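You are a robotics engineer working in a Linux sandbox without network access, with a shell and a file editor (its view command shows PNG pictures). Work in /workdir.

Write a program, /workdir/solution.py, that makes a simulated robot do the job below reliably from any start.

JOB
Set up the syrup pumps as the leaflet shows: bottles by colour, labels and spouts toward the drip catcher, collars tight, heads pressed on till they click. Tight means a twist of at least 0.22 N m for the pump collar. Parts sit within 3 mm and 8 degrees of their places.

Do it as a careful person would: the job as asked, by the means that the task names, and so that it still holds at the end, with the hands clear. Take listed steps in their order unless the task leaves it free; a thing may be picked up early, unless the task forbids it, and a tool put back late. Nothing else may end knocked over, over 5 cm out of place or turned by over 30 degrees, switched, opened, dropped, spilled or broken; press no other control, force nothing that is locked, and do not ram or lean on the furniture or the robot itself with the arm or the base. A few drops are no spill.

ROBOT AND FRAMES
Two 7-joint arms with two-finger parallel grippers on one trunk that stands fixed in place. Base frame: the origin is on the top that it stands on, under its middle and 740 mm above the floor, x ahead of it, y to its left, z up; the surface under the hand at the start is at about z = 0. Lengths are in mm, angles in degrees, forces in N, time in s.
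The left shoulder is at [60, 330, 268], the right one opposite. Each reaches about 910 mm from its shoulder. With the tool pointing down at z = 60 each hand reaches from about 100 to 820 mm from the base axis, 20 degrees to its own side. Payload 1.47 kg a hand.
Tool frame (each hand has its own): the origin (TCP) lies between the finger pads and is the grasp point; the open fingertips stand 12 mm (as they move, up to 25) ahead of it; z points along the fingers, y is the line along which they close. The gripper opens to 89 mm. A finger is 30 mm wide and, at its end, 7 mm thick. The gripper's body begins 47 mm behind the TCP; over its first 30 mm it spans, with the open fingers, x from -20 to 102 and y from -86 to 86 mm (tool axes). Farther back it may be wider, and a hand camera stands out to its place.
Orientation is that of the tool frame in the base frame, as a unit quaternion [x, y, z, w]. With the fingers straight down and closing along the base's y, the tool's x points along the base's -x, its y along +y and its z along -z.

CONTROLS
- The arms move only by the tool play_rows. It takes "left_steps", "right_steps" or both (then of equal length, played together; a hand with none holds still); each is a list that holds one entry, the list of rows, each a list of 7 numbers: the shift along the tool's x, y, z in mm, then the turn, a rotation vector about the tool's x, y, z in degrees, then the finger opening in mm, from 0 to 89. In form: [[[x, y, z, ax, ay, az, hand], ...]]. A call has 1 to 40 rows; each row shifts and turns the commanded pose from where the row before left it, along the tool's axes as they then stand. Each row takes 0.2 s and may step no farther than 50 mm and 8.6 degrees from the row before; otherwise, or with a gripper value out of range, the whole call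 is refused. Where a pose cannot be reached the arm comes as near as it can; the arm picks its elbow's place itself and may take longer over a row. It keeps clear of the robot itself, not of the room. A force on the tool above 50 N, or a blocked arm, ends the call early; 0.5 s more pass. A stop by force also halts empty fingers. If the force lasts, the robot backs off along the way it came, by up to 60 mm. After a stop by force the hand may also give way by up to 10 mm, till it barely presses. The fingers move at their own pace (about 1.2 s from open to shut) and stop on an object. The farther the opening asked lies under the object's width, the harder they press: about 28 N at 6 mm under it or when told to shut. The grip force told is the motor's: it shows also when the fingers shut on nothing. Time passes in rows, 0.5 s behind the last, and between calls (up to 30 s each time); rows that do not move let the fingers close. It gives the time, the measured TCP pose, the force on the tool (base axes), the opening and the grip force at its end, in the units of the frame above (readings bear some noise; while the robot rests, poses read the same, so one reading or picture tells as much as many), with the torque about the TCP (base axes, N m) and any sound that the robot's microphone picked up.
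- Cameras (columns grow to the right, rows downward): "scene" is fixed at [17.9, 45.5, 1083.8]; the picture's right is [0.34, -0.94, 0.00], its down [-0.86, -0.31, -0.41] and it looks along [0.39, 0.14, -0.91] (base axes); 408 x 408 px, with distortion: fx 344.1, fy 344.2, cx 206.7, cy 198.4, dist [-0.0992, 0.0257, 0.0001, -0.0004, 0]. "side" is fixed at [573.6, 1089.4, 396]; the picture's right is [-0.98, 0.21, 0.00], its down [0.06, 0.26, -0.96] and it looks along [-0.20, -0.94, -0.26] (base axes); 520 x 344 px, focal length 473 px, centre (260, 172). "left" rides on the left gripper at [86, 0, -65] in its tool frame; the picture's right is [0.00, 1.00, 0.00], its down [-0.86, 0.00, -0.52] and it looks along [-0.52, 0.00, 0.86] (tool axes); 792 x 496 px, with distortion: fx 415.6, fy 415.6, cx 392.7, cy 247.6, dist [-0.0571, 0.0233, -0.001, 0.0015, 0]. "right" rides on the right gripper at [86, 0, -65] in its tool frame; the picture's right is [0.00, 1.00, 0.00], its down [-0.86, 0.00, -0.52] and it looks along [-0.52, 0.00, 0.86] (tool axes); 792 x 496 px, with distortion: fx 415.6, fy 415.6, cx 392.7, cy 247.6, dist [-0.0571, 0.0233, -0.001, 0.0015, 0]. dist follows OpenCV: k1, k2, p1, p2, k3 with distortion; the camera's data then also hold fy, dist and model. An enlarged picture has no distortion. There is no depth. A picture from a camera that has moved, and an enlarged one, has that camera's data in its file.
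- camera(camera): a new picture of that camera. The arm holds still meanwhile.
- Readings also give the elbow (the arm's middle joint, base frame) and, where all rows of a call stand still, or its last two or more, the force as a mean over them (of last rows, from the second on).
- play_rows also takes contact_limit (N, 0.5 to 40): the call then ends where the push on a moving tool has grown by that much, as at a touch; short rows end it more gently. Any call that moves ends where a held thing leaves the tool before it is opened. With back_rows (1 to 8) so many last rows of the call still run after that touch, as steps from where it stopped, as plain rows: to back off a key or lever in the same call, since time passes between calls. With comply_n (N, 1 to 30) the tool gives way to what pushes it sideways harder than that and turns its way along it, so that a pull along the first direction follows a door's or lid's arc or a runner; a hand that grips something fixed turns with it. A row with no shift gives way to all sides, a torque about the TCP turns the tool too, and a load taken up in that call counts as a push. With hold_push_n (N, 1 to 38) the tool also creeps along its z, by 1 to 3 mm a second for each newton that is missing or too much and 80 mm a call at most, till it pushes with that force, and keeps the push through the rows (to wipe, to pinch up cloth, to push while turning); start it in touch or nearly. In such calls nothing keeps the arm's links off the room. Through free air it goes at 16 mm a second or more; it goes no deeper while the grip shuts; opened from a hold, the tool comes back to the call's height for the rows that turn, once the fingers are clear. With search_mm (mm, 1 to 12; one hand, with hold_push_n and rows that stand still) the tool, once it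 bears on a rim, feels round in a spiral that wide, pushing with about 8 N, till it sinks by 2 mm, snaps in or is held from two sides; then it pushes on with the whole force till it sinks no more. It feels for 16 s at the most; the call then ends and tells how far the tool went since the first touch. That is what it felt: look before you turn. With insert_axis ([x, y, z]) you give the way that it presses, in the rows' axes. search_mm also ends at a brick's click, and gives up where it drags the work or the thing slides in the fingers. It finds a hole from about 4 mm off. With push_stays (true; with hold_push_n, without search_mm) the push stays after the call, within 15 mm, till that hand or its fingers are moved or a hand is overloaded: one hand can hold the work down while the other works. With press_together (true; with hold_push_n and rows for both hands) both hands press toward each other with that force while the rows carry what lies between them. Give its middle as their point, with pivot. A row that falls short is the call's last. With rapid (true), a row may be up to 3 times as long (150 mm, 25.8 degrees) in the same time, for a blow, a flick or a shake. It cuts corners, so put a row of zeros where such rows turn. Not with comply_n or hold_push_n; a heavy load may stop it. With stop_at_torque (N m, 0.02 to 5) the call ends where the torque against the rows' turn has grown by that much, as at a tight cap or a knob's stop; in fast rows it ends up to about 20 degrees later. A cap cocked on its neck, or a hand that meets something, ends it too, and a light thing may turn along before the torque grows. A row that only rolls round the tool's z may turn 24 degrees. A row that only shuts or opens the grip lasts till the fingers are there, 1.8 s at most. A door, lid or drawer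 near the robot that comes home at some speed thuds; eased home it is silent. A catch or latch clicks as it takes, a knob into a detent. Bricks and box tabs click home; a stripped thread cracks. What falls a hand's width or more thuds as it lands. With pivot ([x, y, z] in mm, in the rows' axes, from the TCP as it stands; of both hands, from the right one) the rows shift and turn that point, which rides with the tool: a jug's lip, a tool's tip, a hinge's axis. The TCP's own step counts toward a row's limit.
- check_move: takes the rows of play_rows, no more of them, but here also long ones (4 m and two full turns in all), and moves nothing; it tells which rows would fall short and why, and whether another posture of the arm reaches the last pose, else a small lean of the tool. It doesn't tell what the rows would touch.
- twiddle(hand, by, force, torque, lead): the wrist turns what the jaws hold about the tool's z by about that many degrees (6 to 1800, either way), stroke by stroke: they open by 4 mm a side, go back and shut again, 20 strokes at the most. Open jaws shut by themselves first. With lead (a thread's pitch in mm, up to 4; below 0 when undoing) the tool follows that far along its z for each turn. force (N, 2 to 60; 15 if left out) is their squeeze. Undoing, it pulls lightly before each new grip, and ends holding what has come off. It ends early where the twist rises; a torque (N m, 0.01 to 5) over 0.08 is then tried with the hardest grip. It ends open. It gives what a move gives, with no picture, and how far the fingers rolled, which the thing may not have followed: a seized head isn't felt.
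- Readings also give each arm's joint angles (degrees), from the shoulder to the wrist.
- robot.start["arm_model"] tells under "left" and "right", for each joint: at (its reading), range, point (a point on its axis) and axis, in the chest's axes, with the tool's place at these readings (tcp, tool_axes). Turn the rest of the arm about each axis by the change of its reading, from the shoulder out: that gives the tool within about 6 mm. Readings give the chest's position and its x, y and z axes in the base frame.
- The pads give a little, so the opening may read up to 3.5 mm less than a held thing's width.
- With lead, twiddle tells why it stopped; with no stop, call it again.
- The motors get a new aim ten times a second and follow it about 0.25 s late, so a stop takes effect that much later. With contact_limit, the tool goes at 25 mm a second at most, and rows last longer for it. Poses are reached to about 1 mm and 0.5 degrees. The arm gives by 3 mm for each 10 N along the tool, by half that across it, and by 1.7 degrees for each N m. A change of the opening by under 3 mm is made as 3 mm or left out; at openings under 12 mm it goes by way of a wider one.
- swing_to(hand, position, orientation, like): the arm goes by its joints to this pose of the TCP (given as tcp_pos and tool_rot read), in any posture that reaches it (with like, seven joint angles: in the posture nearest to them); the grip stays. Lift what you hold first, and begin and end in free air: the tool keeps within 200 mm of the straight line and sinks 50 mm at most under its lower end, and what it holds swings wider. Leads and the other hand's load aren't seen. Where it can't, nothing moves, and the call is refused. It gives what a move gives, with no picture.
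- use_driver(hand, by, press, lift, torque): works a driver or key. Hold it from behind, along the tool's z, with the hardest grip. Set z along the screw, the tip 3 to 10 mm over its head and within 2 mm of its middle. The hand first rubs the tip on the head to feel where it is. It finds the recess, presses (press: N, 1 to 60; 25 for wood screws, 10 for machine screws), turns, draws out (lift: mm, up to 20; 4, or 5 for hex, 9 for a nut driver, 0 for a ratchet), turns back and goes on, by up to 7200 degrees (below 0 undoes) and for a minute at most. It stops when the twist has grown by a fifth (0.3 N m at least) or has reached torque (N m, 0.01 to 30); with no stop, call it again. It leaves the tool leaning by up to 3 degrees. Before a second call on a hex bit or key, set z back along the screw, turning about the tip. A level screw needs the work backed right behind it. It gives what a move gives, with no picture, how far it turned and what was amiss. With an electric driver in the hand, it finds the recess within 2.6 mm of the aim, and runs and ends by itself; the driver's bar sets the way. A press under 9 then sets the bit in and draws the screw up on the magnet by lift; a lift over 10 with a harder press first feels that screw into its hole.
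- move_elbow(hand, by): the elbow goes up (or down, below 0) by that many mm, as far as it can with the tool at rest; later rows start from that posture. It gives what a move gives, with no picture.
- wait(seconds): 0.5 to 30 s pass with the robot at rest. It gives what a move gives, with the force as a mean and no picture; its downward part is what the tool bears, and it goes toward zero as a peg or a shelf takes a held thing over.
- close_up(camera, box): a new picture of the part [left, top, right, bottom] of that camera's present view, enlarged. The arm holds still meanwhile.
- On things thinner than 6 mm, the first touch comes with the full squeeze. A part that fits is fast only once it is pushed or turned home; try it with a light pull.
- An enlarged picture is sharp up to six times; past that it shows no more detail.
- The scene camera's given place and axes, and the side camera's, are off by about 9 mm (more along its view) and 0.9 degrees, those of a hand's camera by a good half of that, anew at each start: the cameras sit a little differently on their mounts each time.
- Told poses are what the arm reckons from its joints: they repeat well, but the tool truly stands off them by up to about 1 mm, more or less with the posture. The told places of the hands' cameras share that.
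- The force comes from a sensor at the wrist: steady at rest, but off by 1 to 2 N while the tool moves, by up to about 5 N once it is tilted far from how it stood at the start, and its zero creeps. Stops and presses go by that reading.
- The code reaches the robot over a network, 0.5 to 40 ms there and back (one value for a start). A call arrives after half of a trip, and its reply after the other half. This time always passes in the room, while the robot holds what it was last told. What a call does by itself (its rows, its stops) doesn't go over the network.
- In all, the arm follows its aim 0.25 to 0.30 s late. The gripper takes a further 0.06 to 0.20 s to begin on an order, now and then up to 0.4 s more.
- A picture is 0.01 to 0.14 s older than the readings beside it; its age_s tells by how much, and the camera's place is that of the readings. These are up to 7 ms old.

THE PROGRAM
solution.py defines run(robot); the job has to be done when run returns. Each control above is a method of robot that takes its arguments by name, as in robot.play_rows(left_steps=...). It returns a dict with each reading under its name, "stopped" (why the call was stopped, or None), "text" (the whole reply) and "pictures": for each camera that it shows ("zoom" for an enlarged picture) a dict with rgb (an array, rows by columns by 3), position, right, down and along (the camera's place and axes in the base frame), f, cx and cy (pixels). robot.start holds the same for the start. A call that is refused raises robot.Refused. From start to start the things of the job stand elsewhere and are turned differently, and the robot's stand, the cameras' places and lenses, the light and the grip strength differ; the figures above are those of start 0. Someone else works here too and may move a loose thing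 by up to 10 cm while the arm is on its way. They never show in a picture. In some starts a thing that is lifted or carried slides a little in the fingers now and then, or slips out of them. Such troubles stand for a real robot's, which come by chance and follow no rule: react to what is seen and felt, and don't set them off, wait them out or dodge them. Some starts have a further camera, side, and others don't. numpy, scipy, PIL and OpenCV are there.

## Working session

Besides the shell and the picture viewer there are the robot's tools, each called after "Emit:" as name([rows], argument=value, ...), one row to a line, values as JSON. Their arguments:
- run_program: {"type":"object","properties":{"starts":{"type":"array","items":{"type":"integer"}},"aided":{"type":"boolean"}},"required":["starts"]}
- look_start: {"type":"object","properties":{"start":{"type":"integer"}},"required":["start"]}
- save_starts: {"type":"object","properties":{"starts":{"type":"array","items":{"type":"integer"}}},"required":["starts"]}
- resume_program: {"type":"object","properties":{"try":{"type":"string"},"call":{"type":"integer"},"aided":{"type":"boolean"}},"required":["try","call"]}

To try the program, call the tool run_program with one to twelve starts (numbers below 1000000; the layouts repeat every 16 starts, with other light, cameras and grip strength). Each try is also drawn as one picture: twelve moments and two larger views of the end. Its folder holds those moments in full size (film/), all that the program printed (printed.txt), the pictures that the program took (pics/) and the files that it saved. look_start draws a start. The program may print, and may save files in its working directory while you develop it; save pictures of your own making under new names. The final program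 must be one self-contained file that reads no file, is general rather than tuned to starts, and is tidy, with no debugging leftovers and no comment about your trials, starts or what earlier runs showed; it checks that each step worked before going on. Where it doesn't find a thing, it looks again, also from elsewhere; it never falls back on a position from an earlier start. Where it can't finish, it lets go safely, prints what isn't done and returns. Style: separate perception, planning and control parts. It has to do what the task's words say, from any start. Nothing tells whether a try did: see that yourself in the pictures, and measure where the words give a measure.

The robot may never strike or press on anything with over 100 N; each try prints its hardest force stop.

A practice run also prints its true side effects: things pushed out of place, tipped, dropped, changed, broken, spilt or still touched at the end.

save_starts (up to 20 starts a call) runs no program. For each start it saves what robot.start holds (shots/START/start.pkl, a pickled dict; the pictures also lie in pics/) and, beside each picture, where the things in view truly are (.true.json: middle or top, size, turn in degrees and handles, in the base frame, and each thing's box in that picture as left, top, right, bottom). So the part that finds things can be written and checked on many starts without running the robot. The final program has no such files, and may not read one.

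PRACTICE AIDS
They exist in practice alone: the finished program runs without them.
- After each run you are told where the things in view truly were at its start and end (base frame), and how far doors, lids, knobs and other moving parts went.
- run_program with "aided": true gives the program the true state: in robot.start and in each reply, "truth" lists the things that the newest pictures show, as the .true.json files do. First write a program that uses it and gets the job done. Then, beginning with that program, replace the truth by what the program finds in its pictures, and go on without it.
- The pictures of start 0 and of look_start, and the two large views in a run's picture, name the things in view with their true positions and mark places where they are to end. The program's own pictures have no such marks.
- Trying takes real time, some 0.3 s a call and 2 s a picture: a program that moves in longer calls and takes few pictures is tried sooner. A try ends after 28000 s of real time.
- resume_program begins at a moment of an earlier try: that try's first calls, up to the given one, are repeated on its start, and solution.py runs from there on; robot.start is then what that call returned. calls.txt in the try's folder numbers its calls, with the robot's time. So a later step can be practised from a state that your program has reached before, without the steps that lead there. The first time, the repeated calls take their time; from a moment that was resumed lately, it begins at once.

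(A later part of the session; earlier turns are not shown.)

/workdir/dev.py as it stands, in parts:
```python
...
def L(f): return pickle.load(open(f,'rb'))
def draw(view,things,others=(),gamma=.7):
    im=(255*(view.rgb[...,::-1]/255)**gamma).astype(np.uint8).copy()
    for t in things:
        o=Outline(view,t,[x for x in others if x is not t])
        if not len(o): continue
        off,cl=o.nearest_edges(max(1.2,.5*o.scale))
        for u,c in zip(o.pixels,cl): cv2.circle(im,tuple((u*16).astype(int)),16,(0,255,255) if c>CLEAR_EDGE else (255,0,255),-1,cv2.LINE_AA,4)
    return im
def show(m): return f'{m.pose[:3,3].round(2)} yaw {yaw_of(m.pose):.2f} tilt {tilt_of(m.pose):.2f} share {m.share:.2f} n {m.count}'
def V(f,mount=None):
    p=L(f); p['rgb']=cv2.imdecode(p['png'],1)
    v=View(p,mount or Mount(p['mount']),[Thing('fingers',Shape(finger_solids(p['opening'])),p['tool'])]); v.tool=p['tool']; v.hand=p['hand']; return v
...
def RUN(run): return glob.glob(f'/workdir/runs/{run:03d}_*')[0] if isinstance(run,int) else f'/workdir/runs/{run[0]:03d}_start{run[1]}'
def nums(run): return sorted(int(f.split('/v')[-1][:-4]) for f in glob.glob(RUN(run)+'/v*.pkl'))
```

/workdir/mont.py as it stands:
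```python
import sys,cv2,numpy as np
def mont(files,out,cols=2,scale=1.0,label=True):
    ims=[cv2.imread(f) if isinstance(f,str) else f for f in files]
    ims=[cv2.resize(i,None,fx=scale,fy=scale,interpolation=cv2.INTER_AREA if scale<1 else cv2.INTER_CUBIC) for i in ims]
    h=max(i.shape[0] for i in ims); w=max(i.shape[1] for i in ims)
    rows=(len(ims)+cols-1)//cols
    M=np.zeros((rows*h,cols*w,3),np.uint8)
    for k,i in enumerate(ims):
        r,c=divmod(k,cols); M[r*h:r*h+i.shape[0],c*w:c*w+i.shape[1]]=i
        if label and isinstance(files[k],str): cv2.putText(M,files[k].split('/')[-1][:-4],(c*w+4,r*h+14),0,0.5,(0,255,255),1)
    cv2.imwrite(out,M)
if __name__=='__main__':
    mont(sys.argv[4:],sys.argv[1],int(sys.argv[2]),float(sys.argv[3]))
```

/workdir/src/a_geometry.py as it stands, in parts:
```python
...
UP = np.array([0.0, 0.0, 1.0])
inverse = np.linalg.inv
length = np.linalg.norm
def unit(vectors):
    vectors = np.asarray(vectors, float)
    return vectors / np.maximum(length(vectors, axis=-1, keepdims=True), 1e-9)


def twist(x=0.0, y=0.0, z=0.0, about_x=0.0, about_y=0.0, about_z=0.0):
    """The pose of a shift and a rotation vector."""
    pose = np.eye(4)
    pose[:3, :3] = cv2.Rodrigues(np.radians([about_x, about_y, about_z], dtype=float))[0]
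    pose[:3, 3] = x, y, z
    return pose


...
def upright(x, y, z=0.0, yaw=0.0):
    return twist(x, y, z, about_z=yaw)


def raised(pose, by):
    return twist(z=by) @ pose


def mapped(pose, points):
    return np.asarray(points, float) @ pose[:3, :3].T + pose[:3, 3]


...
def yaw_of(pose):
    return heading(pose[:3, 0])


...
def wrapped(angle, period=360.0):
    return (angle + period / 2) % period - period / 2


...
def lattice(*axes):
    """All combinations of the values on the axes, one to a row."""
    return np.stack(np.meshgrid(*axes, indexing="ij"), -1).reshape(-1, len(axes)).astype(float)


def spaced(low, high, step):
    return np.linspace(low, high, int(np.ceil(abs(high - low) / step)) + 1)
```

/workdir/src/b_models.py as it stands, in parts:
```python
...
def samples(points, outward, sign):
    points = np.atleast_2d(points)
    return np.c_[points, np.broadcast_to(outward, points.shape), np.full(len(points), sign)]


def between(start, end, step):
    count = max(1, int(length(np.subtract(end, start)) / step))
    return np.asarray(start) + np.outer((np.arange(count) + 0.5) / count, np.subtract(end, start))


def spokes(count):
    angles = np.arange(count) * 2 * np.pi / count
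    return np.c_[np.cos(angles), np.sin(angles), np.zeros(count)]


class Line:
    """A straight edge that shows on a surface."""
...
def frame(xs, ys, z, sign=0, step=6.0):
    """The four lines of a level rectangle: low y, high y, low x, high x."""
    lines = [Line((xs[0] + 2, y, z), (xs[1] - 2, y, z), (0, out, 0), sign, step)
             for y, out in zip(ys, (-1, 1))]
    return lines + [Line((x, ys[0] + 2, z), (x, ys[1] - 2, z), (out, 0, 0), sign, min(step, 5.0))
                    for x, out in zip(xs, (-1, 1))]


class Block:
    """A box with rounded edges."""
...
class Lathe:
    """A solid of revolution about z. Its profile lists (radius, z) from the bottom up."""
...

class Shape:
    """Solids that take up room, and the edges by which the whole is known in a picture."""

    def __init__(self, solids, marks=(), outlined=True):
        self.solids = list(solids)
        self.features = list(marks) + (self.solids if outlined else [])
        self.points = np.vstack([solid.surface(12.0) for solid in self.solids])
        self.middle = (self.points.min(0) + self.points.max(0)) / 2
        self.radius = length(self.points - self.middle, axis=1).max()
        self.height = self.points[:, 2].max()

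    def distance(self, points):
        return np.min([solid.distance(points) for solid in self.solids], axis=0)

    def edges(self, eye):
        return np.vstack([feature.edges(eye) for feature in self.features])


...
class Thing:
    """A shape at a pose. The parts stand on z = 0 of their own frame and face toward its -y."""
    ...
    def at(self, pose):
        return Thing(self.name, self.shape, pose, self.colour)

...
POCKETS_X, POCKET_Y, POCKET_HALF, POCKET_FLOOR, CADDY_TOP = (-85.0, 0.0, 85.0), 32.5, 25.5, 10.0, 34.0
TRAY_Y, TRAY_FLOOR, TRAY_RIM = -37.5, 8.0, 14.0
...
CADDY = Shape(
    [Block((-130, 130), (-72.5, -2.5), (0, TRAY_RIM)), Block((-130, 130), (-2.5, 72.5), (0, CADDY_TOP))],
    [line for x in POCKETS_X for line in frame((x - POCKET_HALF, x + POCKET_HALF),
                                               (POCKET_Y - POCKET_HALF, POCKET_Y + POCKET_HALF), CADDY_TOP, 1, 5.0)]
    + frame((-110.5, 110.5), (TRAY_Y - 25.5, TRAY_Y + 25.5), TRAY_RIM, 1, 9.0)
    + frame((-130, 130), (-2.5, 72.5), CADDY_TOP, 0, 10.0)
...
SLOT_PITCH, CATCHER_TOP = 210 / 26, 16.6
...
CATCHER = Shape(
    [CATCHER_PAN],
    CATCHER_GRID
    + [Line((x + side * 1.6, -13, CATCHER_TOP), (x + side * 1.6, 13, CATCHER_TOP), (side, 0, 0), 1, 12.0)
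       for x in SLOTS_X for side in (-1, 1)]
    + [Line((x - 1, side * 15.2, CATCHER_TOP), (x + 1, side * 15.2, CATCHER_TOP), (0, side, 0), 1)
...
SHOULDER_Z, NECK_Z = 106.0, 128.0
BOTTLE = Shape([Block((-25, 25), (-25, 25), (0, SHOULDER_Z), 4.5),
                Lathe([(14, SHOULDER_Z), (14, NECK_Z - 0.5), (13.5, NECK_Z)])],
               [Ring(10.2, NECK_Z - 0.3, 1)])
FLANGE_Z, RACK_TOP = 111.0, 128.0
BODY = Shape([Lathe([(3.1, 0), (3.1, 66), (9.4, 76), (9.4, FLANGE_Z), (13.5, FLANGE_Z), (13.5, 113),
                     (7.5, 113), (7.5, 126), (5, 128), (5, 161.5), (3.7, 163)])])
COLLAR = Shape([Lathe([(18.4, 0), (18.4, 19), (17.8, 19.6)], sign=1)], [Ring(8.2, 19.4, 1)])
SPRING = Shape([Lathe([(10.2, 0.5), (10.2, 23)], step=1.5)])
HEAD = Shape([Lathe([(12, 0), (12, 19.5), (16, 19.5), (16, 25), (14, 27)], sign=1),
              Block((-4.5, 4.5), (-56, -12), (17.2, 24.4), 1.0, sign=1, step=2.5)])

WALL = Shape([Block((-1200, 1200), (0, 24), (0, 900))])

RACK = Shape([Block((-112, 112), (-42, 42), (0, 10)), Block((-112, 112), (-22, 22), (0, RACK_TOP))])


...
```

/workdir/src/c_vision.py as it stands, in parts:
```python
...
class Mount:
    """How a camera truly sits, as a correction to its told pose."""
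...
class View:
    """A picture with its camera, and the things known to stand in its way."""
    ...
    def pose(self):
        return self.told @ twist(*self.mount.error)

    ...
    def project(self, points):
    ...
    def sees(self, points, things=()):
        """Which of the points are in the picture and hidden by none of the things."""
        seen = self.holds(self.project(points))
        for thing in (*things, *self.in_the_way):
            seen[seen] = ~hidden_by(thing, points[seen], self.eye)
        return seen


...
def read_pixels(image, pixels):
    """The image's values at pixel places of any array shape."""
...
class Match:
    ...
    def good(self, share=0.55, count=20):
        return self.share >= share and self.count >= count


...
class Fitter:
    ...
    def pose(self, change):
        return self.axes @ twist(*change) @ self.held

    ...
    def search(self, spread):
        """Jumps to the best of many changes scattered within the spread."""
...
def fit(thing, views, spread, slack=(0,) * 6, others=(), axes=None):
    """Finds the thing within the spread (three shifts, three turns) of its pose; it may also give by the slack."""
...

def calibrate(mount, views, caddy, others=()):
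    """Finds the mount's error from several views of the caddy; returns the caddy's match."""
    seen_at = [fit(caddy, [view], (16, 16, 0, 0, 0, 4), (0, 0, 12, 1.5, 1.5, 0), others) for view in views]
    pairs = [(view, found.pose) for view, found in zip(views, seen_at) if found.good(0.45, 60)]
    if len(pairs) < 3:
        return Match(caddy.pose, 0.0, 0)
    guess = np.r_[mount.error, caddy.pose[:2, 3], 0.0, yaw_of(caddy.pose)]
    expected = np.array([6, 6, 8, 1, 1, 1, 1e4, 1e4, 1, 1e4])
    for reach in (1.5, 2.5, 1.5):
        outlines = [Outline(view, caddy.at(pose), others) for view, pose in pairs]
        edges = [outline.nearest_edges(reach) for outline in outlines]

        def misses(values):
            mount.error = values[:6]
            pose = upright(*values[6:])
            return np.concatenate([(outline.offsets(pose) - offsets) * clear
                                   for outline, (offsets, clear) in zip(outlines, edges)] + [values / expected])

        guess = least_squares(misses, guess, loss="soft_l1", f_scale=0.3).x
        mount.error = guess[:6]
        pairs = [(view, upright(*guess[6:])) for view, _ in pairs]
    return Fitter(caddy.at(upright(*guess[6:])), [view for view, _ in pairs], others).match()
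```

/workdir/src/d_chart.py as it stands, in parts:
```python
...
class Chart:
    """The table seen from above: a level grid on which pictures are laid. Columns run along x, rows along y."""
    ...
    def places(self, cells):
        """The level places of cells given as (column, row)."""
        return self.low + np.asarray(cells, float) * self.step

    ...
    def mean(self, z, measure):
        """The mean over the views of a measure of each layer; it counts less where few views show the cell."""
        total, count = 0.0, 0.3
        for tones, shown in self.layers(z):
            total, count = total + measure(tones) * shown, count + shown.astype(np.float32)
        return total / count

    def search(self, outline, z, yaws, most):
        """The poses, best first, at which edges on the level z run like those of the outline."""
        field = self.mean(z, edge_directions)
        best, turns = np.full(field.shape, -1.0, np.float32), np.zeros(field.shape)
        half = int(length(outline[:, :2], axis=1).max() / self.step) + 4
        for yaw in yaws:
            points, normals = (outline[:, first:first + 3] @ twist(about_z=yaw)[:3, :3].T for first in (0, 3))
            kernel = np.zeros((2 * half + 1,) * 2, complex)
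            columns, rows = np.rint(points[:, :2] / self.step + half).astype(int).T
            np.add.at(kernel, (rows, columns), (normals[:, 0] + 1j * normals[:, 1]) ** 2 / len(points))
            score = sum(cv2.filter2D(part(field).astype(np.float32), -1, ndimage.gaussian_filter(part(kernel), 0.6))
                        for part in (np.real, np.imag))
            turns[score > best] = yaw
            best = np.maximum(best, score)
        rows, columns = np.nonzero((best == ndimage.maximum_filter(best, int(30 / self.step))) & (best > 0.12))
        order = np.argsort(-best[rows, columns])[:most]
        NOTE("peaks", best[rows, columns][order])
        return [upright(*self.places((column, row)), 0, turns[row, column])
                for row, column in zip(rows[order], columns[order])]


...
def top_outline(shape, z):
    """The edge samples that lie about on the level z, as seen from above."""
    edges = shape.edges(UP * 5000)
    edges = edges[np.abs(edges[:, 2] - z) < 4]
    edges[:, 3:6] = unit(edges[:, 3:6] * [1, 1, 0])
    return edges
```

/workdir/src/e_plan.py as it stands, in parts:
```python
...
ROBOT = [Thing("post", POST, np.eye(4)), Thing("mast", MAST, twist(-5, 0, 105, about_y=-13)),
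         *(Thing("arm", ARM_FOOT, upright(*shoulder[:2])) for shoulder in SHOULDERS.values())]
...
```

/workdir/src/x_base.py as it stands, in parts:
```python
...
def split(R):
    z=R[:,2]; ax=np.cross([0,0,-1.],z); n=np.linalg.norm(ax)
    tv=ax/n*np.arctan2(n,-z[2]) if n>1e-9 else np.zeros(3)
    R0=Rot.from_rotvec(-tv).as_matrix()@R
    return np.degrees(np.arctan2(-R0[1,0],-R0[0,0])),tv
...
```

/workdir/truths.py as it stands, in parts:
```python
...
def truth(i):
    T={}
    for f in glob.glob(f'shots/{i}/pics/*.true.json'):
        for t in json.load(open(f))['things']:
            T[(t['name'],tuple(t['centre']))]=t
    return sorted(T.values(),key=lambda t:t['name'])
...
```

```bash
cd /workdir && cat >> dev.py <<'E'
np.set_printoptions(precision=1,suppress=True,linewidth=200)
def load(st,r=None):
    r=r or (19 if st in (0,2,9,13) else 20)
    run=(r,st); ns=nums(run); d=RUN(run)
    txt=[l for l in open(d+'/log.txt') if 'calibrated' in l][0]; err=np.array(txt.split('[')[1].split(']')[0].split(),float)
    m=Mount(err); return [V(f'{d}/v{n:03d}.pkl',m) for n in ns],L(d+'/truth.pkl')
E
grep -h calibrated runs/020*/log.txt; python3 -c "
from dev import *
ims=[]
for st in (6,11):
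    vs,T=load(st); ims+=[v.rgb[...,::-1] for v in vs[:2]]
mont(ims,'v/m.png',2,1)"
```

```text
  v47 calibrated [ 0.6   3.64 -2.52  0.13  0.2  -0.47] [[424.76  92.33  -2.62] yaw -140.18 tilt 0.0 share 0.96 n 1487]
  v49 calibrated [0. 0. 0. 0. 0. 0.] [[377. 132.   0.] yaw -33.00 tilt 0.0 share 0.00 n 0]
  v49 calibrated [ 1.45  1.67 -6.54 -0.15 -0.25  0.12] [[359.57 251.4   -0.6 ] yaw 13.96 tilt 0.0 share 0.97 n 1485]
  v49 calibrated [ 6.58 -0.3   5.63  0.09 -0.38 -0.02] [[412.37 175.5   -0.67] yaw -33.10 tilt 0.0 share 0.95 n 1806]
  v49 calibrated [-1.07  3.59  5.39 -0.03 -0.33  0.04] [[416.17 182.18  -0.57] yaw 149.07 tilt 0.0 share 0.97 n 1775]
  v49 calibrated [ 1.5   2.17  0.38  0.03  0.17 -0.23] [[456.74 171.93  -1.26] yaw 125.15 tilt 0.0 share 0.96 n 1784]
  v49 calibrated [-0.43  1.17  8.43 -0.16  0.34  0.3 ] [[444.44 182.47  -0.96] yaw -156.17 tilt 0.0 share 0.96 n 1785]
  v49 calibrated [-3.66 -1.55  0.56 -0.65  0.46 -0.89] [[365.9  233.58  -0.58] yaw -4.69 tilt 0.0 share 0.95 n 1781]
  v49 calibrated [-1.19  4.05 -5.6  -0.31  0.86 -0.15] [[394.58 207.2   -0.46] yaw -138.19 tilt 0.0 share 0.97 n 1758]
  v49 calibrated [ 0.85 -0.04 -0.85  0.15 -0.14 -0.48] [[382.39 278.43  -0.87] yaw -49.41 tilt 0.0 share 0.92 n 1786]
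  v49 calibrated [0. 0. 0. 0. 0. 0.] [[380. 199.   0.] yaw -119.00 tilt 0.0 share 0.00 n 0]
  v49 calibrated [ 1.07  1.7  -3.45 -0.28  0.62  0.03] [[358.84 339.35  -0.25] yaw -56.07 tilt 0.0 share 0.94 n 1761]
```

View /workdir/v/m.png

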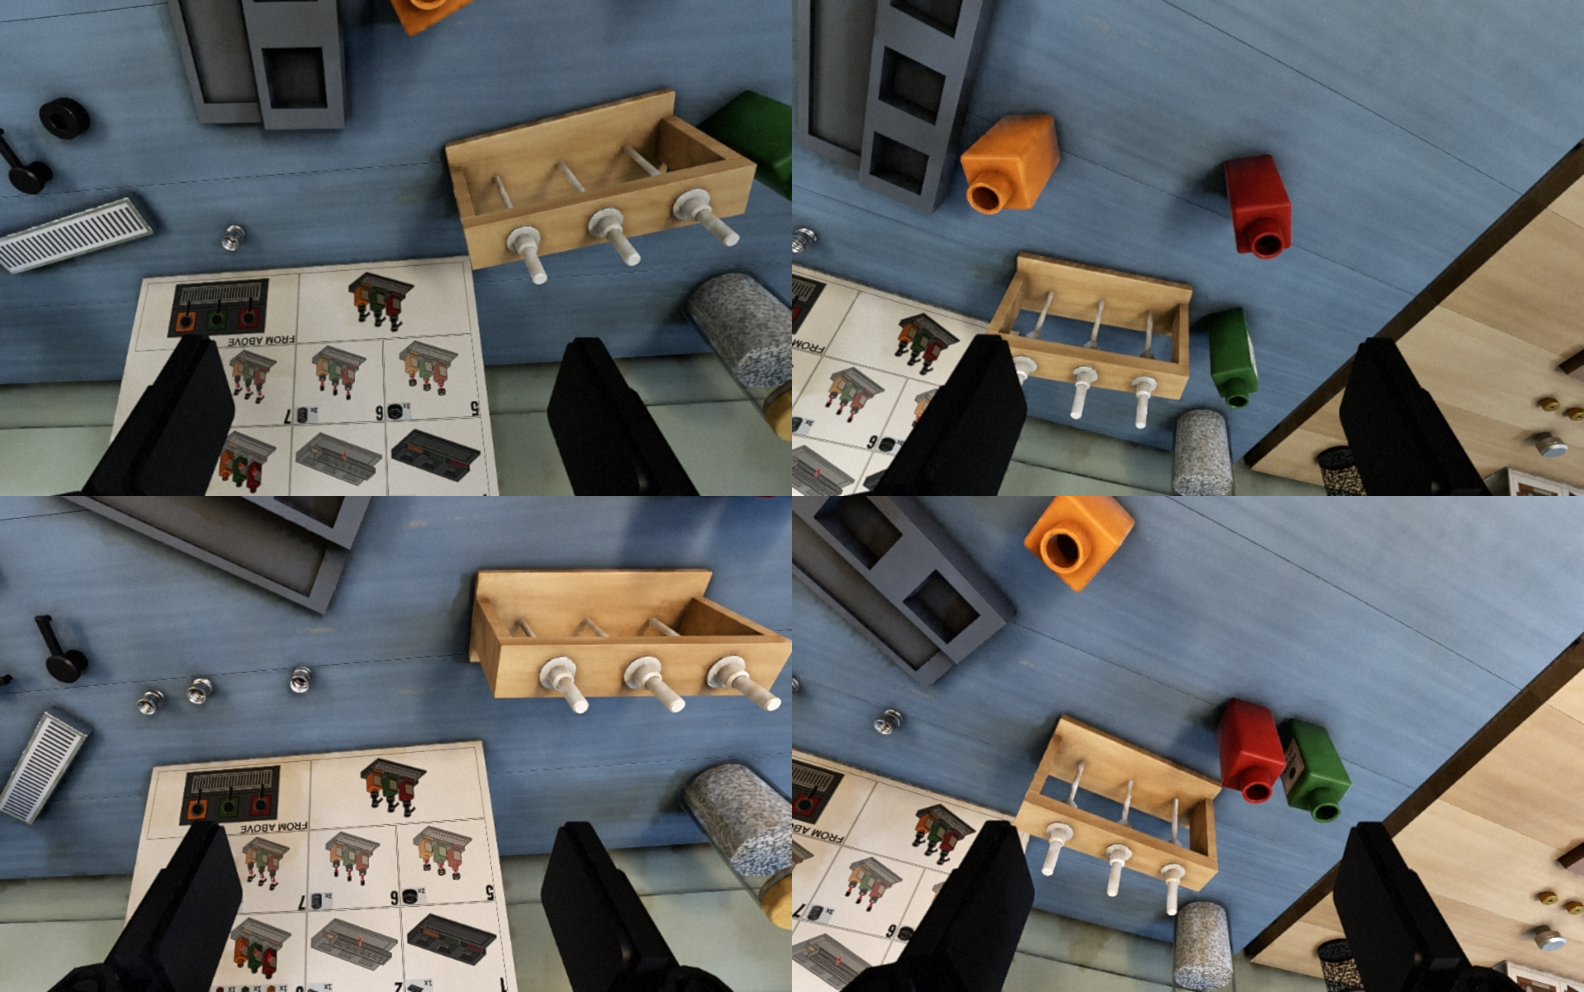

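```bash
cd /workdir && python3 -c "
from dev import *
ims=[]
for st in (7,10):
    vs,T=load(st); t=[t for t in T if 'caddy' in t['name']][0]
    c=Thing('caddy',CADDY,upright(*t['centre'][:2],0,t['yaw']))
    for v in vs[17:]:
        m=fit(c,[v],(16,16,0,0,0,4),(0,0,12,1.5,1.5,0)); print(st,show(m),v.rgb.shape,v.focal)
    ims+=[draw(v,[c.at(fit(c,[v],(16,16,0,0,0,4),(0,0,12,1.5,1.5,0)).pose)]) for v in vs[17:19]]
mont(ims,'v/m.png',2,.8)"
```

```text
7 [377.7 193.4   6.2] yaw -119.55 tilt 0.46 share 0.41 n 303 (498, 792, 3) [443.9 443.9]
7 [381.8 200.   13.5] yaw -119.23 tilt 0.72 share 0.96 n 303 (498, 792, 3) [576. 576.]
7 [378.6 192.6  -0.1] yaw -119.33 tilt 0.56 share 0.34 n 275 (498, 792, 3) [515.5 515.5]
7 [380.2 205.2   2.1] yaw -119.15 tilt 0.96 share 0.34 n 271 (498, 792, 3) [915.1 915.1]
7 [378.6 202.9   3. ] yaw -119.20 tilt 0.60 share 0.43 n 303 (498, 792, 3) [429.5 429.5]
7 [378.2 201.3   8. ] yaw -118.88 tilt 0.64 share 0.49 n 303 (498, 792, 3) [577. 577.]
10 [370.9 128.1  -1.6] yaw -33.22 tilt 0.86 share 0.30 n 303 (498, 792, 3) [462.2 462.2]
10 [381.7 127.3 -14.1] yaw -33.38 tilt 0.74 share 0.98 n 303 (498, 792, 3) [666.7 666.7]
10 [389.7 126.4  -0.3] yaw -33.59 tilt 0.54 share 0.41 n 275 (498, 792, 3) [430.8 430.8]
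10 [388.5 128.8  -5.7] yaw -33.62 tilt 1.29 share 0.37 n 303 (498, 792, 3) [705. 705.]
10 [373.9 138.3  -2.2] yaw -33.50 tilt 0.59 share 0.37 n 303 (498, 792, 3) [485.1 485.1]
10 [375.  131.5   0.2] yaw -33.42 tilt 0.18 share 0.38 n 280 (498, 792, 3) [628.4 628.4]
```

View /workdir/v/m.png

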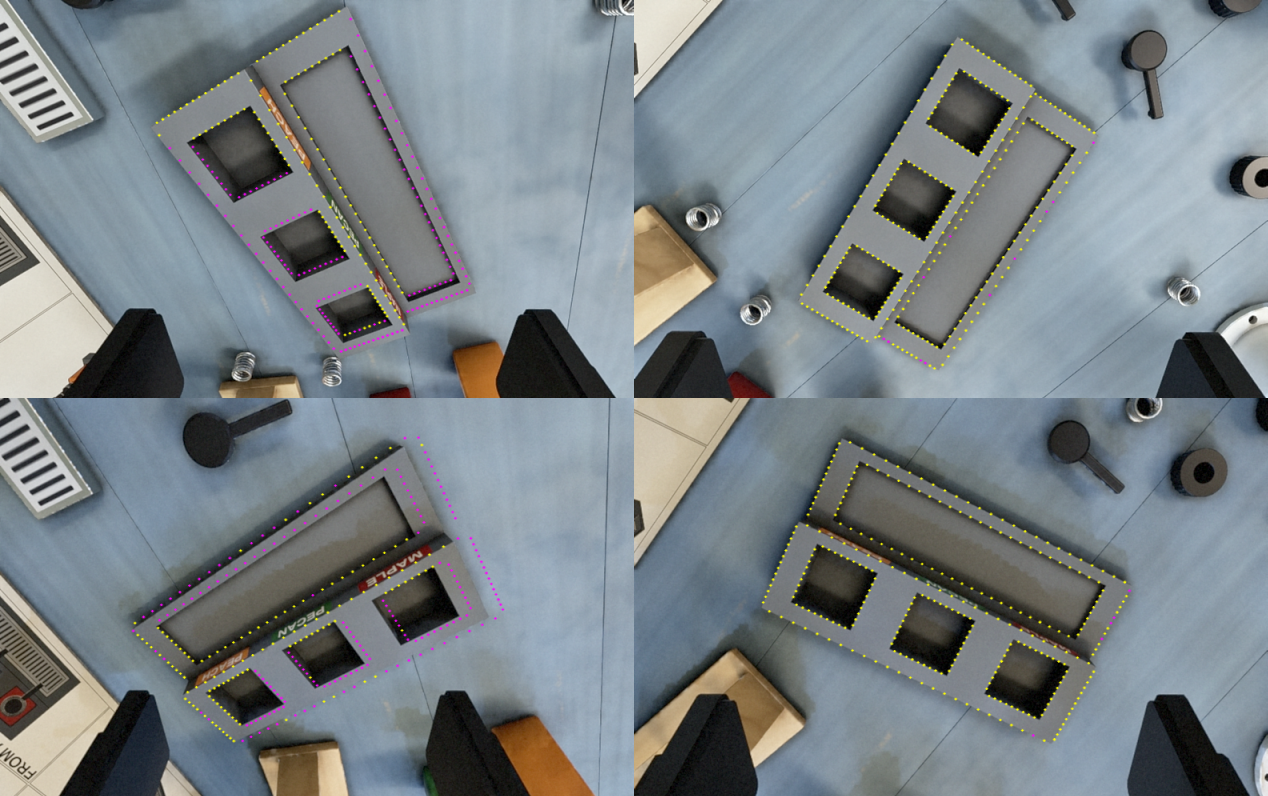

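```bash
cd /workdir && sed -i 's/seen_at = \[fit(caddy, \[view\], (16, 16, 0, 0, 0, 4), (0, 0, 12, 1.5, 1.5, 0), others) for view in views\]/seen_at = [fit(caddy, [view], (spread, spread, spread, 0, 0, spread \/ 6), (0, 0, 0, 1.5, 1.5, 0), others)\n               for view in views]/; s/^def calibrate(mount, views, caddy, others=()):/def calibrate(mount, views, caddy, spread, others=()):/' src/c_vision.py && cat > x/d3.py <<'E'
import sys; sys.path.insert(0,'/workdir')
from dev import *
# paper chart
ims=[]
for st in (6,7,10,0,13,9):
    vs,T=load(st); vs=vs[:-6]
    ch=Chart(vs,4.0); rgb=np.dstack([ch.mean(8,lambda t:t[...,k]) for k in (2,1,0)])
    def paper(t):
        return (t.min(2)>0.86*t.max(2))*(t[...,0]>t[...,2])*np.clip((t.min(2)-180)/15,0,1)
    p=ch.mean(8,paper)
    ims+=[np.clip(rgb,0,255).astype(np.uint8),cv2.cvtColor((p*255).astype(np.uint8),cv2.COLOR_GRAY2BGR)]
mont([i.transpose(1,0,2)[::-1,::-1] for i in ims],'v/m.png',4,1.1)
E
python3 x/d3.py
```

```text
(no output)
```

View /workdir/v/m.png

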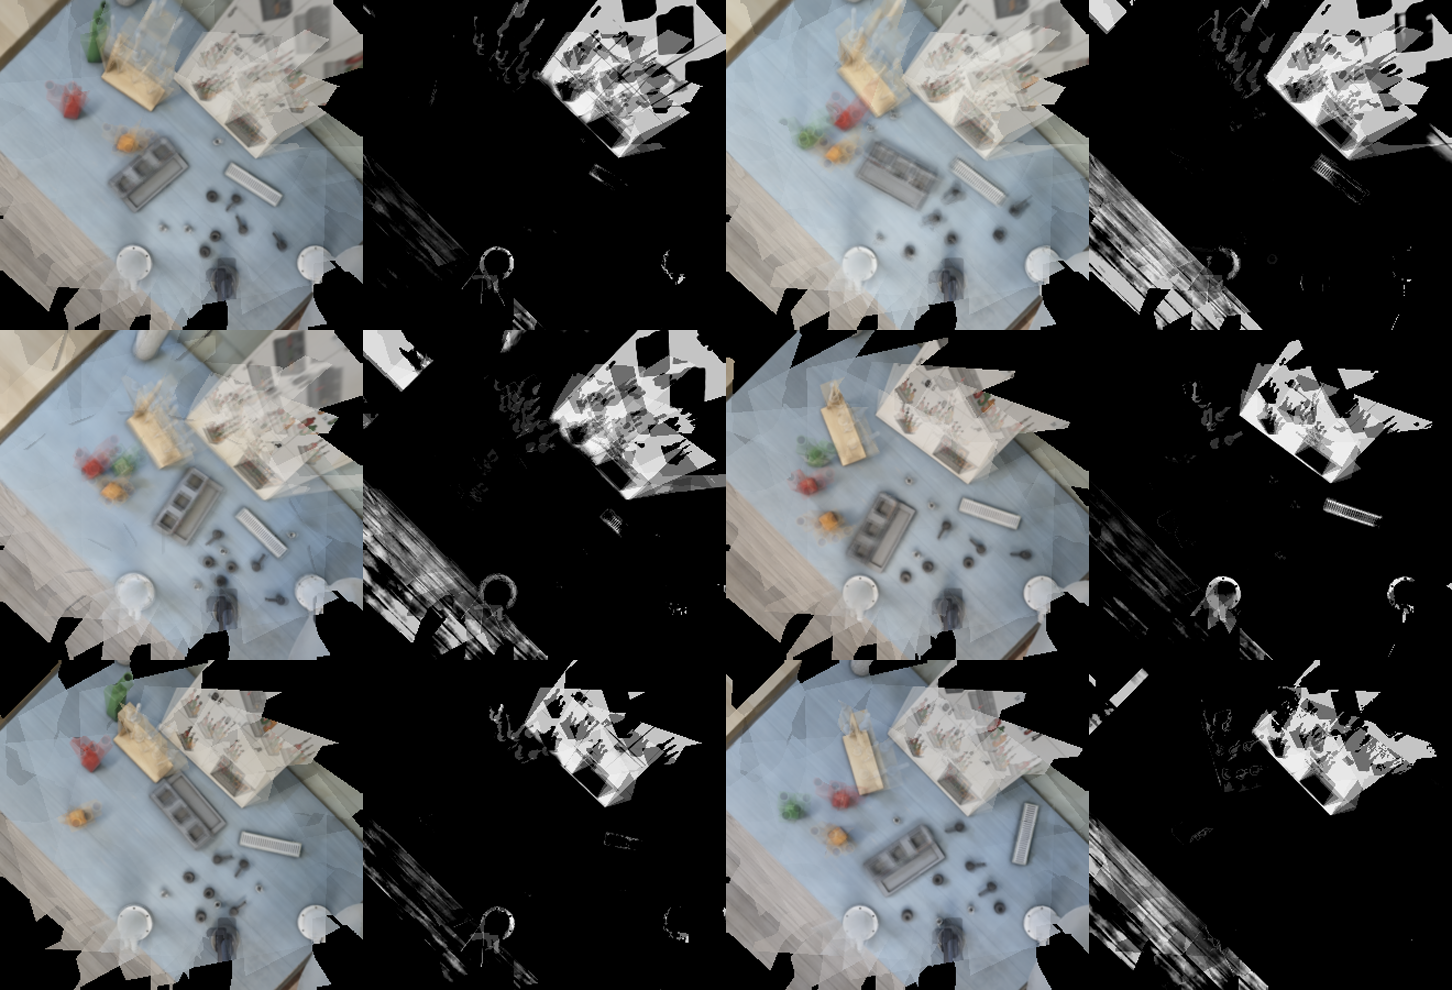

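```bash
cd /workdir && cat > x/d3.py <<'E'
import sys; sys.path.insert(0,'/workdir')
from dev import *
sl=np.radians(52); top=np.array([0,np.cos(sl),np.sin(sl)])
def leaf(w=210,L=297):
    return Shape([Block((-w,w),(0,5),(-5,0))],[Line((-w,0,0),(w,0,0),(0,-1,0),-1)]+[Line((s*w,0,0),(s*w,0,0)+top*L,(s,0,0),-1) for s in(-1,1)],outlined=False)
out=np.vstack([samples(between((-210,0,0),(210,0,0),6),(0,1,0),0)]+[samples(between((s*220,0,0),(s*310,0,0),6),(1,0,0),0) for s in(-1,1)])
ims=[]
for st in (6,11,0,13,9,4,12,15):
    vs,T=load(st); vs=vs[:-6]
    c=Chart(vs,4.0).search(out,5,np.arange(0,180,1.5),3)
    ms=[fit(Thing('l',leaf(),raised(p,5)@twist(about_z=t)),vs,(25,6,0,0,0,1.5),(0,0,5,5,0,0)) for p in c[:1] for t in(0,180)]
    m=max(ms,key=lambda m:m.share); m=fit(Thing('l',leaf(),m.pose),vs,(5,5,5,5,0,1))
    print(st,show(m),np.degrees(np.arcsin((m.pose[:3,:3]@top)[2])).round(1))
    S=L(f'shots/{st}/start.pkl'); v=View(S['pictures']['scene'],Mount())
    if st in(6,11): ims.append(cv2.resize(draw(v,[Thing('l',leaf(),m.pose)]),None,fx=2,fy=2)); ims.append(draw(vs[0],[Thing('l',leaf(),m.pose)]))
mont(ims,'v/m.png',2,.8)
E
python3 x/d3.py
```

```text
peaks [0.6 0.5 0.5]
6 [588.4  37.2   4.8] yaw -134.36 tilt 8.35 share 0.93 n 689 60.3
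peaks [0.6 0.5 0.5]
11 [591.9  53.    2.5] yaw -134.36 tilt 9.03 share 0.90 n 734 61.0
peaks [0.6 0.5 0.5]
0 [583.9 105.7   4.9] yaw -126.83 tilt 8.21 share 0.98 n 553 60.2
peaks [0.5 0.5 0.5]
13 [624.7  88.9   3.6] yaw -133.53 tilt 9.73 share 0.91 n 498 61.7
peaks [0.6 0.5 0.5]
9 [600.4  84.8   4.6] yaw -135.80 tilt 8.20 share 0.97 n 549 60.2
peaks [0.6 0.5 0.5]
4 [931.1 654.4   1.3] yaw 135.23 tilt 2.77 share 0.58 n 410 49.2
peaks [0.6 0.6 0.5]
12 [869.3 645.5   0.3] yaw 135.36 tilt 6.76 share 0.60 n 493 45.2
peaks [0.5 0.5 0.5]
15 [565.4  22.2   5.7] yaw -136.42 tilt 7.67 share 0.96 n 697 59.7
```

View /workdir/v/m.png

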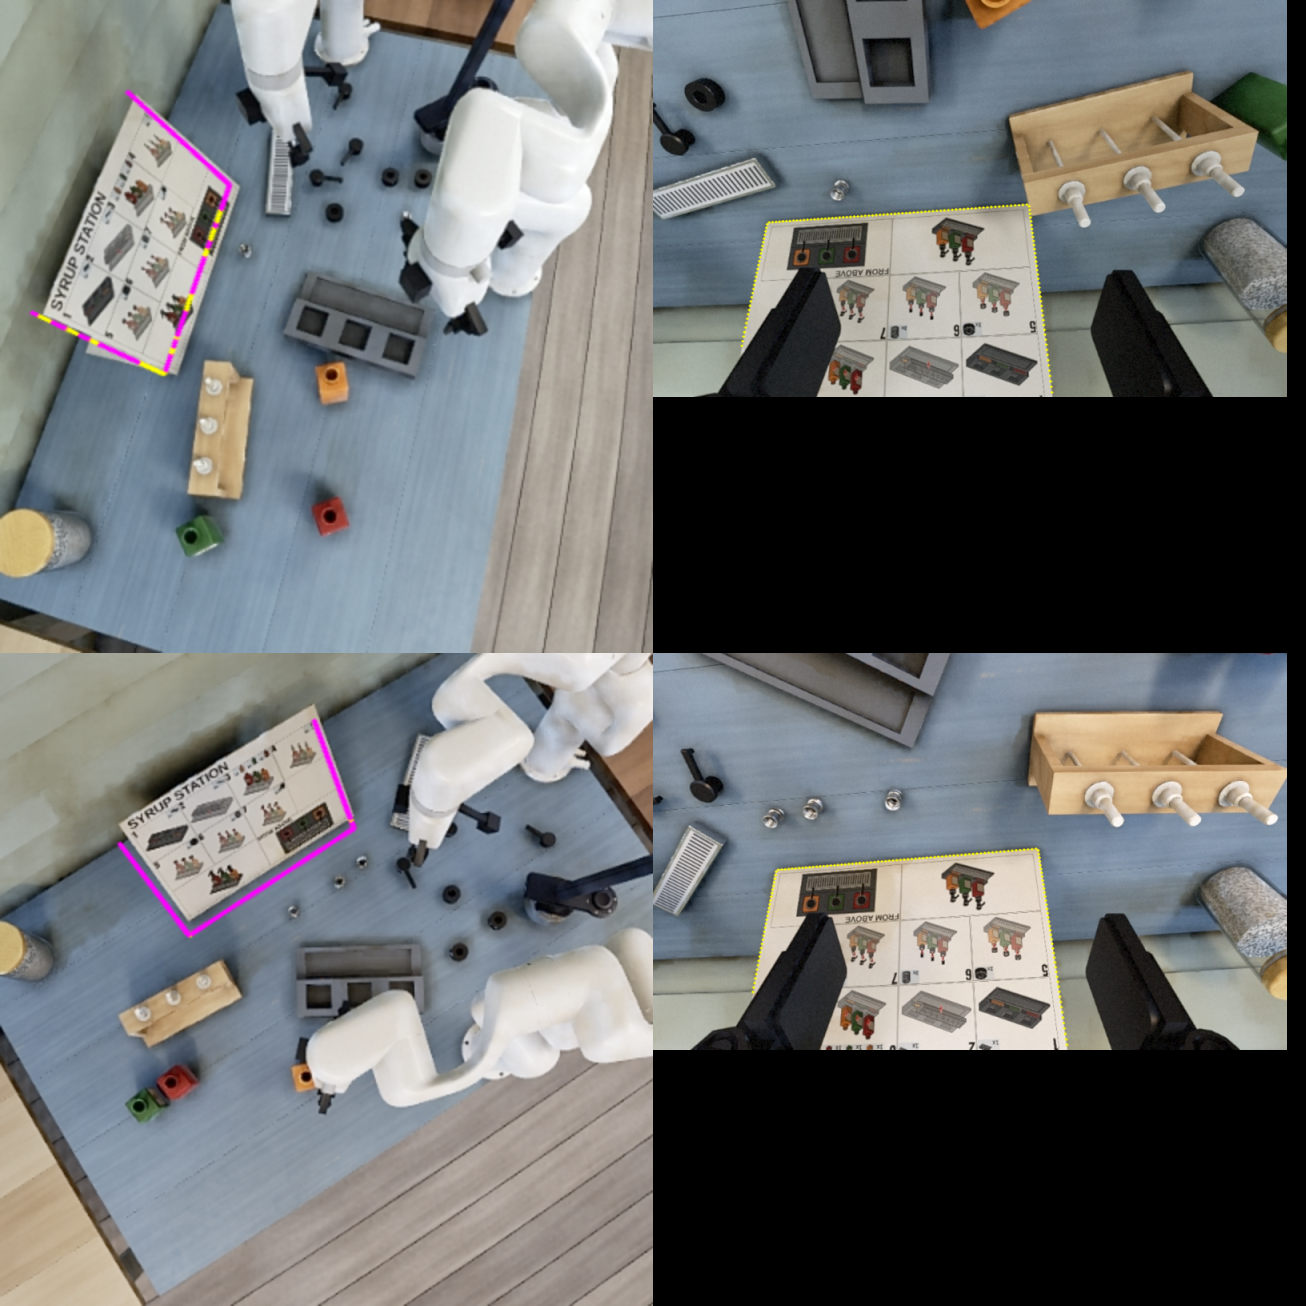

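```bash
cd /workdir && python3 - <<'E'
s=open('src/b_models.py').read()
s=s.replace('''class Shape:
    """Solids that take up room''','''class Posed:
    """A solid or a shape, set at a pose within another shape."""

    def __init__(self, inner, pose):
        self.inner, self.pose, self.back = inner, pose, inverse(pose)

    def distance(self, points):
        return self.inner.distance(mapped(self.back, points))

    def surface(self, step):
        return mapped(self.pose, self.inner.surface(step))

    def edges(self, eye):
        edges = self.inner.edges(mapped(self.back, eye))
        return np.c_[mapped(self.pose, edges[:, :3]), edges[:, 3:6] @ self.pose[:3, :3].T, edges[:, 6]]


class Shape:
    """Solids that take up room''')
s=s.replace('''        self.points = np.vstack([solid.surface(12.0) for solid in self.solids])
''','''        self.points = self.surface(12.0)
''')
s=s.replace('''        return np.min([solid.distance(points) for solid in self.solids], axis=0)
''','''        return np.min([solid.distance(points) for solid in self.solids], axis=0)

    def surface(self, step):
        return np.vstack([solid.surface(step) for solid in self.solids])
''')
s=s.replace('''WALL = Shape([Block((-1200, 1200), (0, 24), (0, 900))])

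RACK = Shape([Block((-112, 112), (-42, 42), (0, 10)), Block((-112, 112), (-22, 22), (0, RACK_TOP))])
''','''RACK_X = (-65.0, 0.0, 65.0)
RACK = Shape([Block((-112, 112), (-42, 42), (0, 10)), Block((-112, 112), (-22, 22), (0, RACK_TOP))],
             frame((-112, 112), (-22, 22), RACK_TOP), outlined=False)

LEAFLET_SLANT = twist(z=5, about_x=60)
LEAFLET = Shape([Posed(Block((-210, 210), (0, 300), (-4, 0)), LEAFLET_SLANT), Block((-210, 210), (0, 150), (0, 4)),
                 Block((-210, 210), (146, 156), (0, 260))],
                [Posed(line, LEAFLET_SLANT) for line in np.delete(frame((-210, 210), (0, 300), 0, -1), 1)],
                outlined=False)

WALL = Shape([Block((-900, 900), (190, 214), (0, 900))])

JAR = Shape([Lathe([(50, 0), (50, 200)], step=6.0)])
''')
open('src/b_models.py','w').write(s)
s=open('src/d_chart.py').read()
s=s.replace('''        NOTE("peaks", best[rows, columns][order])
''','')
open('src/d_chart.py','w').write(s)
E
cat > src/d_survey.py <<'E'


def line_with_ends(half):
    """The outline of a lone straight edge; an edge that runs on beyond its ends matches it badly."""
    ends = [samples(between((side * (half + 10), 0, 0), (side * (half + 100), 0, 0), 6), (1, 0, 0), 0)
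            for side in (-1, 1)]
    return np.vstack([samples(between((-half, 0, 0), (half, 0, 0), 6), (0, 1, 0), 0), *ends])


@dataclass(frozen=True)
class Sought:
    """How a kind of thing is searched for on the chart and then confirmed in the views."""
    shape: Shape
    level: float
    step: float             # of the chart
    yaws: tuple             # tried on the chart
    turns: tuple            # tried on top of those in the views
    spread: tuple
    share: float            # of its edge samples that must show

    @property
    def outline(self):
        return line_with_ends(210) if self.shape is LEAFLET else top_outline(self.shape, self.level)


SOUGHT = {
    "caddy": Sought(CADDY, CADDY_TOP, 4.0, range(0, 360, 3), (0,), (8, 8, 0, 0, 0, 3), 0.5),
    "leaflet": Sought(LEAFLET, 5.0, 4.0, range(0, 180, 2), (0, 180), (25, 6, 0, 0, 0, 1.5), 0.65),
    "rack": Sought(RACK, RACK_TOP, 4.0, range(0, 180, 3), (0,), (6, 5, 0, 0, 0, 3), 0.55),
    "bottle": Sought(BOTTLE, NECK_Z - 1, 1.5, (0,), (0, 30, 60), (2, 2, 0, 0, 0, 17), 0.55),
    "catcher": Sought(CATCHER, CATCHER_TOP, 2.5, range(0, 180, 3), (0,), (3.5, 3, 0, 0, 0, 2.5), 0.6),
    "head": Sought(HEAD, 25.0, 2.0, range(0, 360, 10), (0,), (3, 3, 0, 0, 0, 8), 0.65),
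    "collar": Sought(COLLAR, 19.4, 1.5, (0,), (0,), (2, 2, 0, 0, 0, 0), 0.65),
    "spring": Sought(SPRING, 21.0, 1.5, (0,), (0,), (2, 2, 0, 0, 0, 0), 0.5),
}


def best_views(views, thing, others, most):
    """The views that show the thing best: much of it, and from near by."""
    points = mapped(thing.pose, thing.shape.points[::max(1, len(thing.shape.points) // 40)])
    points = points[points[:, 2] >= np.median(points[:, 2])]
    worth = np.array([view.sees(points, others).mean() ** 2 / length(view.eye - thing.middle) for view in views])
    return [views[index] for index in np.argsort(-worth)[:most] if worth[index] > 0]


def confirm(thing, views, spread, others, turns=(0,)):
    """The thing's best match near its pose, in the views that show it best."""
    near = best_views(views, thing, others, 4)
    return max((fit(thing.at(thing.pose @ twist(about_z=turn)), near, spread, others=others) for turn in turns),
               key=lambda match: match.share)


def overlaps(thing, others):
    """Whether the thing would stand in the room that another takes up."""
    points = mapped(thing.pose, (thing.shape.points + thing.shape.middle) / 2)
    return any(other.distance(points).min() < 0 for other in others
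               if length(other.middle - thing.middle) < other.shape.radius + thing.shape.radius)


def find(name, count, views, others):
    """Up to so many things of a kind that stand on the table, clear of the others."""
    sought, matches, found = SOUGHT[name], [], []
    for pose in Chart(views, sought.step).search(sought.outline, sought.level, sought.yaws, 24):
        thing = Thing(name, sought.shape, pose)
        if len(matches) < count + 4 and not overlaps(thing, others):
            matches.append(confirm(thing, views, sought.spread, others, sought.turns))
    NOTE(name, [round(match.share, 2) for match in matches])
    for match in sorted(matches, key=lambda match: -match.share):
        thing = Thing(name, sought.shape, match.pose)
        if len(found) < count and match.good(sought.share) and not overlaps(thing, others + found):
            found.append(thing)
    return found


HUES = {"red": 0.0, "orange": 30.0, "green": 130.0}


def colours_on(views, pose, patch, normal, others):
    """For each view, the colours of a flat patch in the pose's frame, and how large it shows."""
    points, normal = mapped(pose, patch), pose[:3, :3] @ normal
    for view in views:
        sight = view.eye - points.mean(0)
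        if (facing := unit(sight) @ normal) > 0.12 and (seen := view.sees(points, others)).mean() > 0.4:
            yield read_pixels(view.rgb, view.project(points[seen])) + 1.0, seen.mean() * facing * 400 / length(sight)


def hue_of(views, pose, patch, normal, others):
    """The patch's hue, or None where no view shows it."""
    tints = [size * (colours / colours.sum(1, keepdims=True)).mean(0) @ np.exp(2j * np.pi * np.arange(3) / 3)
             for colours, size in colours_on(views, pose, patch, normal, others)]
    return float(np.angle(sum(tints), deg=True)) if tints else None


def name_hues(hues, names):
    """Deals out the colours' names to the hues, each at most once."""
    return min(itertools.permutations(names, len(hues)),
               key=lambda order: sum(wrapped(hue - HUES[name]) ** 2 for hue, name in zip(hues, order)))


def pocket_colours(caddy, views, others):
    """The colours of the pockets' tags, or None while two or more of them have not been seen."""
    hues = [hue_of(views, caddy.pose, lattice(x + spaced(-24, 24, 4), [-2.6], (20, 24, 28)), (0, -1, 0), others)
            for x in POCKETS_X]
    NOTE("tags", hues)
    return None if None in hues else name_hues(hues, HUES)


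def bottle_hue(bottle, views, others):
    return hue_of(views, bottle.pose, spokes(16) * 19 + UP * SHOULDER_Z, UP, others)


def label_turn(bottle, views, others):
    """The turn that brings the bottle's -y side onto its label, or None where the views leave that open."""
    patch, paleness = lattice(spaced(-14, 14, 4), [-25.2], spaced(36, 80, 4)), {}
    for turn in (0, 90, 180, 270):
        shown = list(colours_on(views, bottle.pose @ twist(about_z=turn), patch, (0, -1, 0), others))
        if shown and max(size for _, size in shown) > 0.15:
            paleness[turn] = np.average([np.median(colours.min(1) / colours.max(1)) for colours, _ in shown],
                                        weights=[size ** 2 for _, size in shown])
    NOTE("label", {turn: round(float(pale), 2) for turn, pale in paleness.items()})
    pale = [turn for turn in paleness if paleness[turn] > 0.5]
    unseen = [turn for turn in (0, 90, 180, 270) if turn not in paleness]
    return (pale or unseen)[0] if len(pale or unseen) == 1 else None


# =============================================================================
# Perception: what stands where on the table
# =============================================================================

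SEATS_Z = {"bottle": POCKET_FLOOR, "body": POCKET_FLOOR + NECK_Z - FLANGE_Z, "collar": 125.0, "spring": 144.6,
           "head": 170.0}


def seat(name, pocket):
    """A part's place in the caddy's frame."""
    if name == "catcher":
        return upright(0, TRAY_Y, TRAY_FLOOR)
    return upright(POCKETS_X[pocket], POCKET_Y, SEATS_Z[name])


class Bench:
    """What is known to be on the table. Placed parts are kept in the caddy's frame, so that they move with it."""

    def __init__(self):
        self.caddy, self.loose, self.fixtures, self.placed = None, [], [], {}

    def in_caddy(self, name, pocket):
        part = self.placed[name, pocket]
        return part.at(self.caddy.pose @ part.pose)

    def things(self, *without):
        """All that takes up room, but for these loose things or (name, pocket) places."""
        known = [self.caddy, *self.loose, *self.fixtures]
        return ([thing for thing in known if thing is not None and thing not in without]
                + [self.in_caddy(*key) for key in self.placed if key not in without])
E
cat > x/d4.py <<'E'
import sys; sys.path.insert(0,'/workdir')
import dev
from dev import *
def NOTE(*a): print(*[np.round(x,0) if isinstance(x,list) and x and x[0] is not None and None not in x and abs(x[1])>2 else x for x in a],end=' | ')
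dev.NOTE=NOTE
for st in map(int,sys.argv[1:]):
    vs,T=load(st); t0=time.time(); cal=vs[-6:]; vs=vs[:-6]; m=vs[0].mount; m.error=np.zeros(6)
    print('\n==',st,end=' ')
    best=None
    for pose in Chart(vs,4.0).search(top_outline(CADDY,34),34,range(0,360,3),3):
        m.error=np.zeros(6); c=Thing('caddy',CADDY,pose)
        k=calibrate(m,best_views(vs,c,[],6),c,18)
        if k.good(.75): break
    print(k.share.__round__(2),m.error,end=' ')
    c.pose=k.pose; k=calibrate(m,cal,c,4); c.pose=k.pose; print(k.share.__round__(2),m.error,round(time.time()-t0))
    known=[c]+ROBOT
    for name,n in (('leaflet',1),('rack',1),('bottle',3),('catcher',1),('head',3),('collar',3),('spring',3)):
        f=find(name,n,vs,known); known+=f
        if name=='rack' and f:
            bs=[confirm(Thing('body',BODY,f[0].pose@twist(x,0,17)),vs,(3,3,0,0,0,0),known) for x in RACK_X]; print('bodies',[round(b.share,2) for b in bs],end=' ')
            f=[Thing('body',BODY,b.pose) for b in bs]; known+=f; name='body'; n=3
        err=[]
        for t in f:
            p=mapped(t.pose,(0,-20,0) if name=='head' else (0,0,0))[:2]
            tt=sorted([u for u in T if name in u['name']],key=lambda u:length(p-u['centre'][:2]))
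            if tt: err.append(round(length(p-tt[0]['centre'][:2]),1))
            if name=='bottle':
                o=[k for k in known if k is not t]; lt=label_turn(t,vs,o); print('hue',round(bottle_hue(t,vs,o)),'dyaw',lt if lt is None else round(wrapped(yaw_of(t.pose)+lt-tt[0]['yaw'])),end=' ')
        print('MISSING'*(len(f)<n),'err',*err)
    print(pocket_colours(c,vs+cal,known[1:]),round(time.time()-t0))
E
python3 x/d4.py 7 10 | sed 's/np.float64//g'
```

```text
== 7 0.93 [ 0.1  1.3 13.4  0.7  0.4 -0.1] 0.96 [ 0.6  1.1 13.4  0.6  0.3 -0.2] 3
leaflet [0.99, 0.27, 0.1, 0.69, 0.27] |  err
rack [0.85, 0.37, 0.38, 0.38, 0.24] | bodies [0.84, 0.86, 0.78]  err 0.6 0.5 0.7
bottle [0.88, 0.88, 0.85, 0.19, 0.16, 0.15, 0.0] | label {180: 0.12, 270: 0.13} | hue 3 dyaw None label {0: 0.63, 90: 0.27, 180: 0.2, 270: 0.16} | hue 27 dyaw 0 label {0: 0.56, 180: 0.52, 270: 0.53} | hue 111 dyaw None  err 0.9 0.9 0.6
catcher [0.91, 0.3, 0.16, 0.19, 0.17] |  err 0.7
head [0.92, 0.92, 0.9, 0.27, 0.27, 0.35, 0.24] |  err 0.7 1.0 245.0
collar [0.95, 0.96, 0.96, 0.26, 0.24, 0.36, 0.0] |  err 0.8 0.9 1.2
spring [0.95, 0.85, 0.75, 0.37, 0.0, 0.0, 0.0] |  err 1.2 0.7 1.6
tags [ 8. 85. 25.] | ('red', 'green', 'orange') 27

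== 10 0.95 [  2.9   1.1 -12.2  -0.6   0.3  -0. ] 0.97 [  2.4   0.8 -12.8  -0.6   0.3  -0.1] 3
leaflet [1.0, 0.53, 0.67, 0.41, 0.69] |  err
rack [0.82, 0.55, 0.44, 0.0, 0.59] | bodies [0.84, 0.85, 0.85]  err 1.3 1.5 1.1
bottle [0.78, 0.84, 0.8, 0.18, 0.26, 0.24, 0.2] | label {0: 0.14, 90: 0.23, 180: 0.79, 270: 0.12} | hue 25 dyaw 0 label {0: 0.63, 180: 0.72, 270: 0.33} | hue 113 dyaw None label {180: 0.16, 270: 0.09} | hue 3 dyaw None  err 0.8 1.2 1.2
catcher [0.93, 0.29, 0.28, 0.27, 0.26] |  err 0.7
head [0.87, 0.85, 0.87, 0.28, 0.0, 0.24, 0.0] |  err 0.8 150.0 1.0
collar [0.97, 0.97, 0.81, 0.39, 0.3, 0.0, 0.31] |  err 0.6 1.4 0.6
spring [0.72, 0.78, 0.75, 0.0, 0.0, 0.0, 0.0] |  err 1.2 0.5 1.4
tags [  8. 110.  23.] | ('red', 'green', 'orange') 30
```

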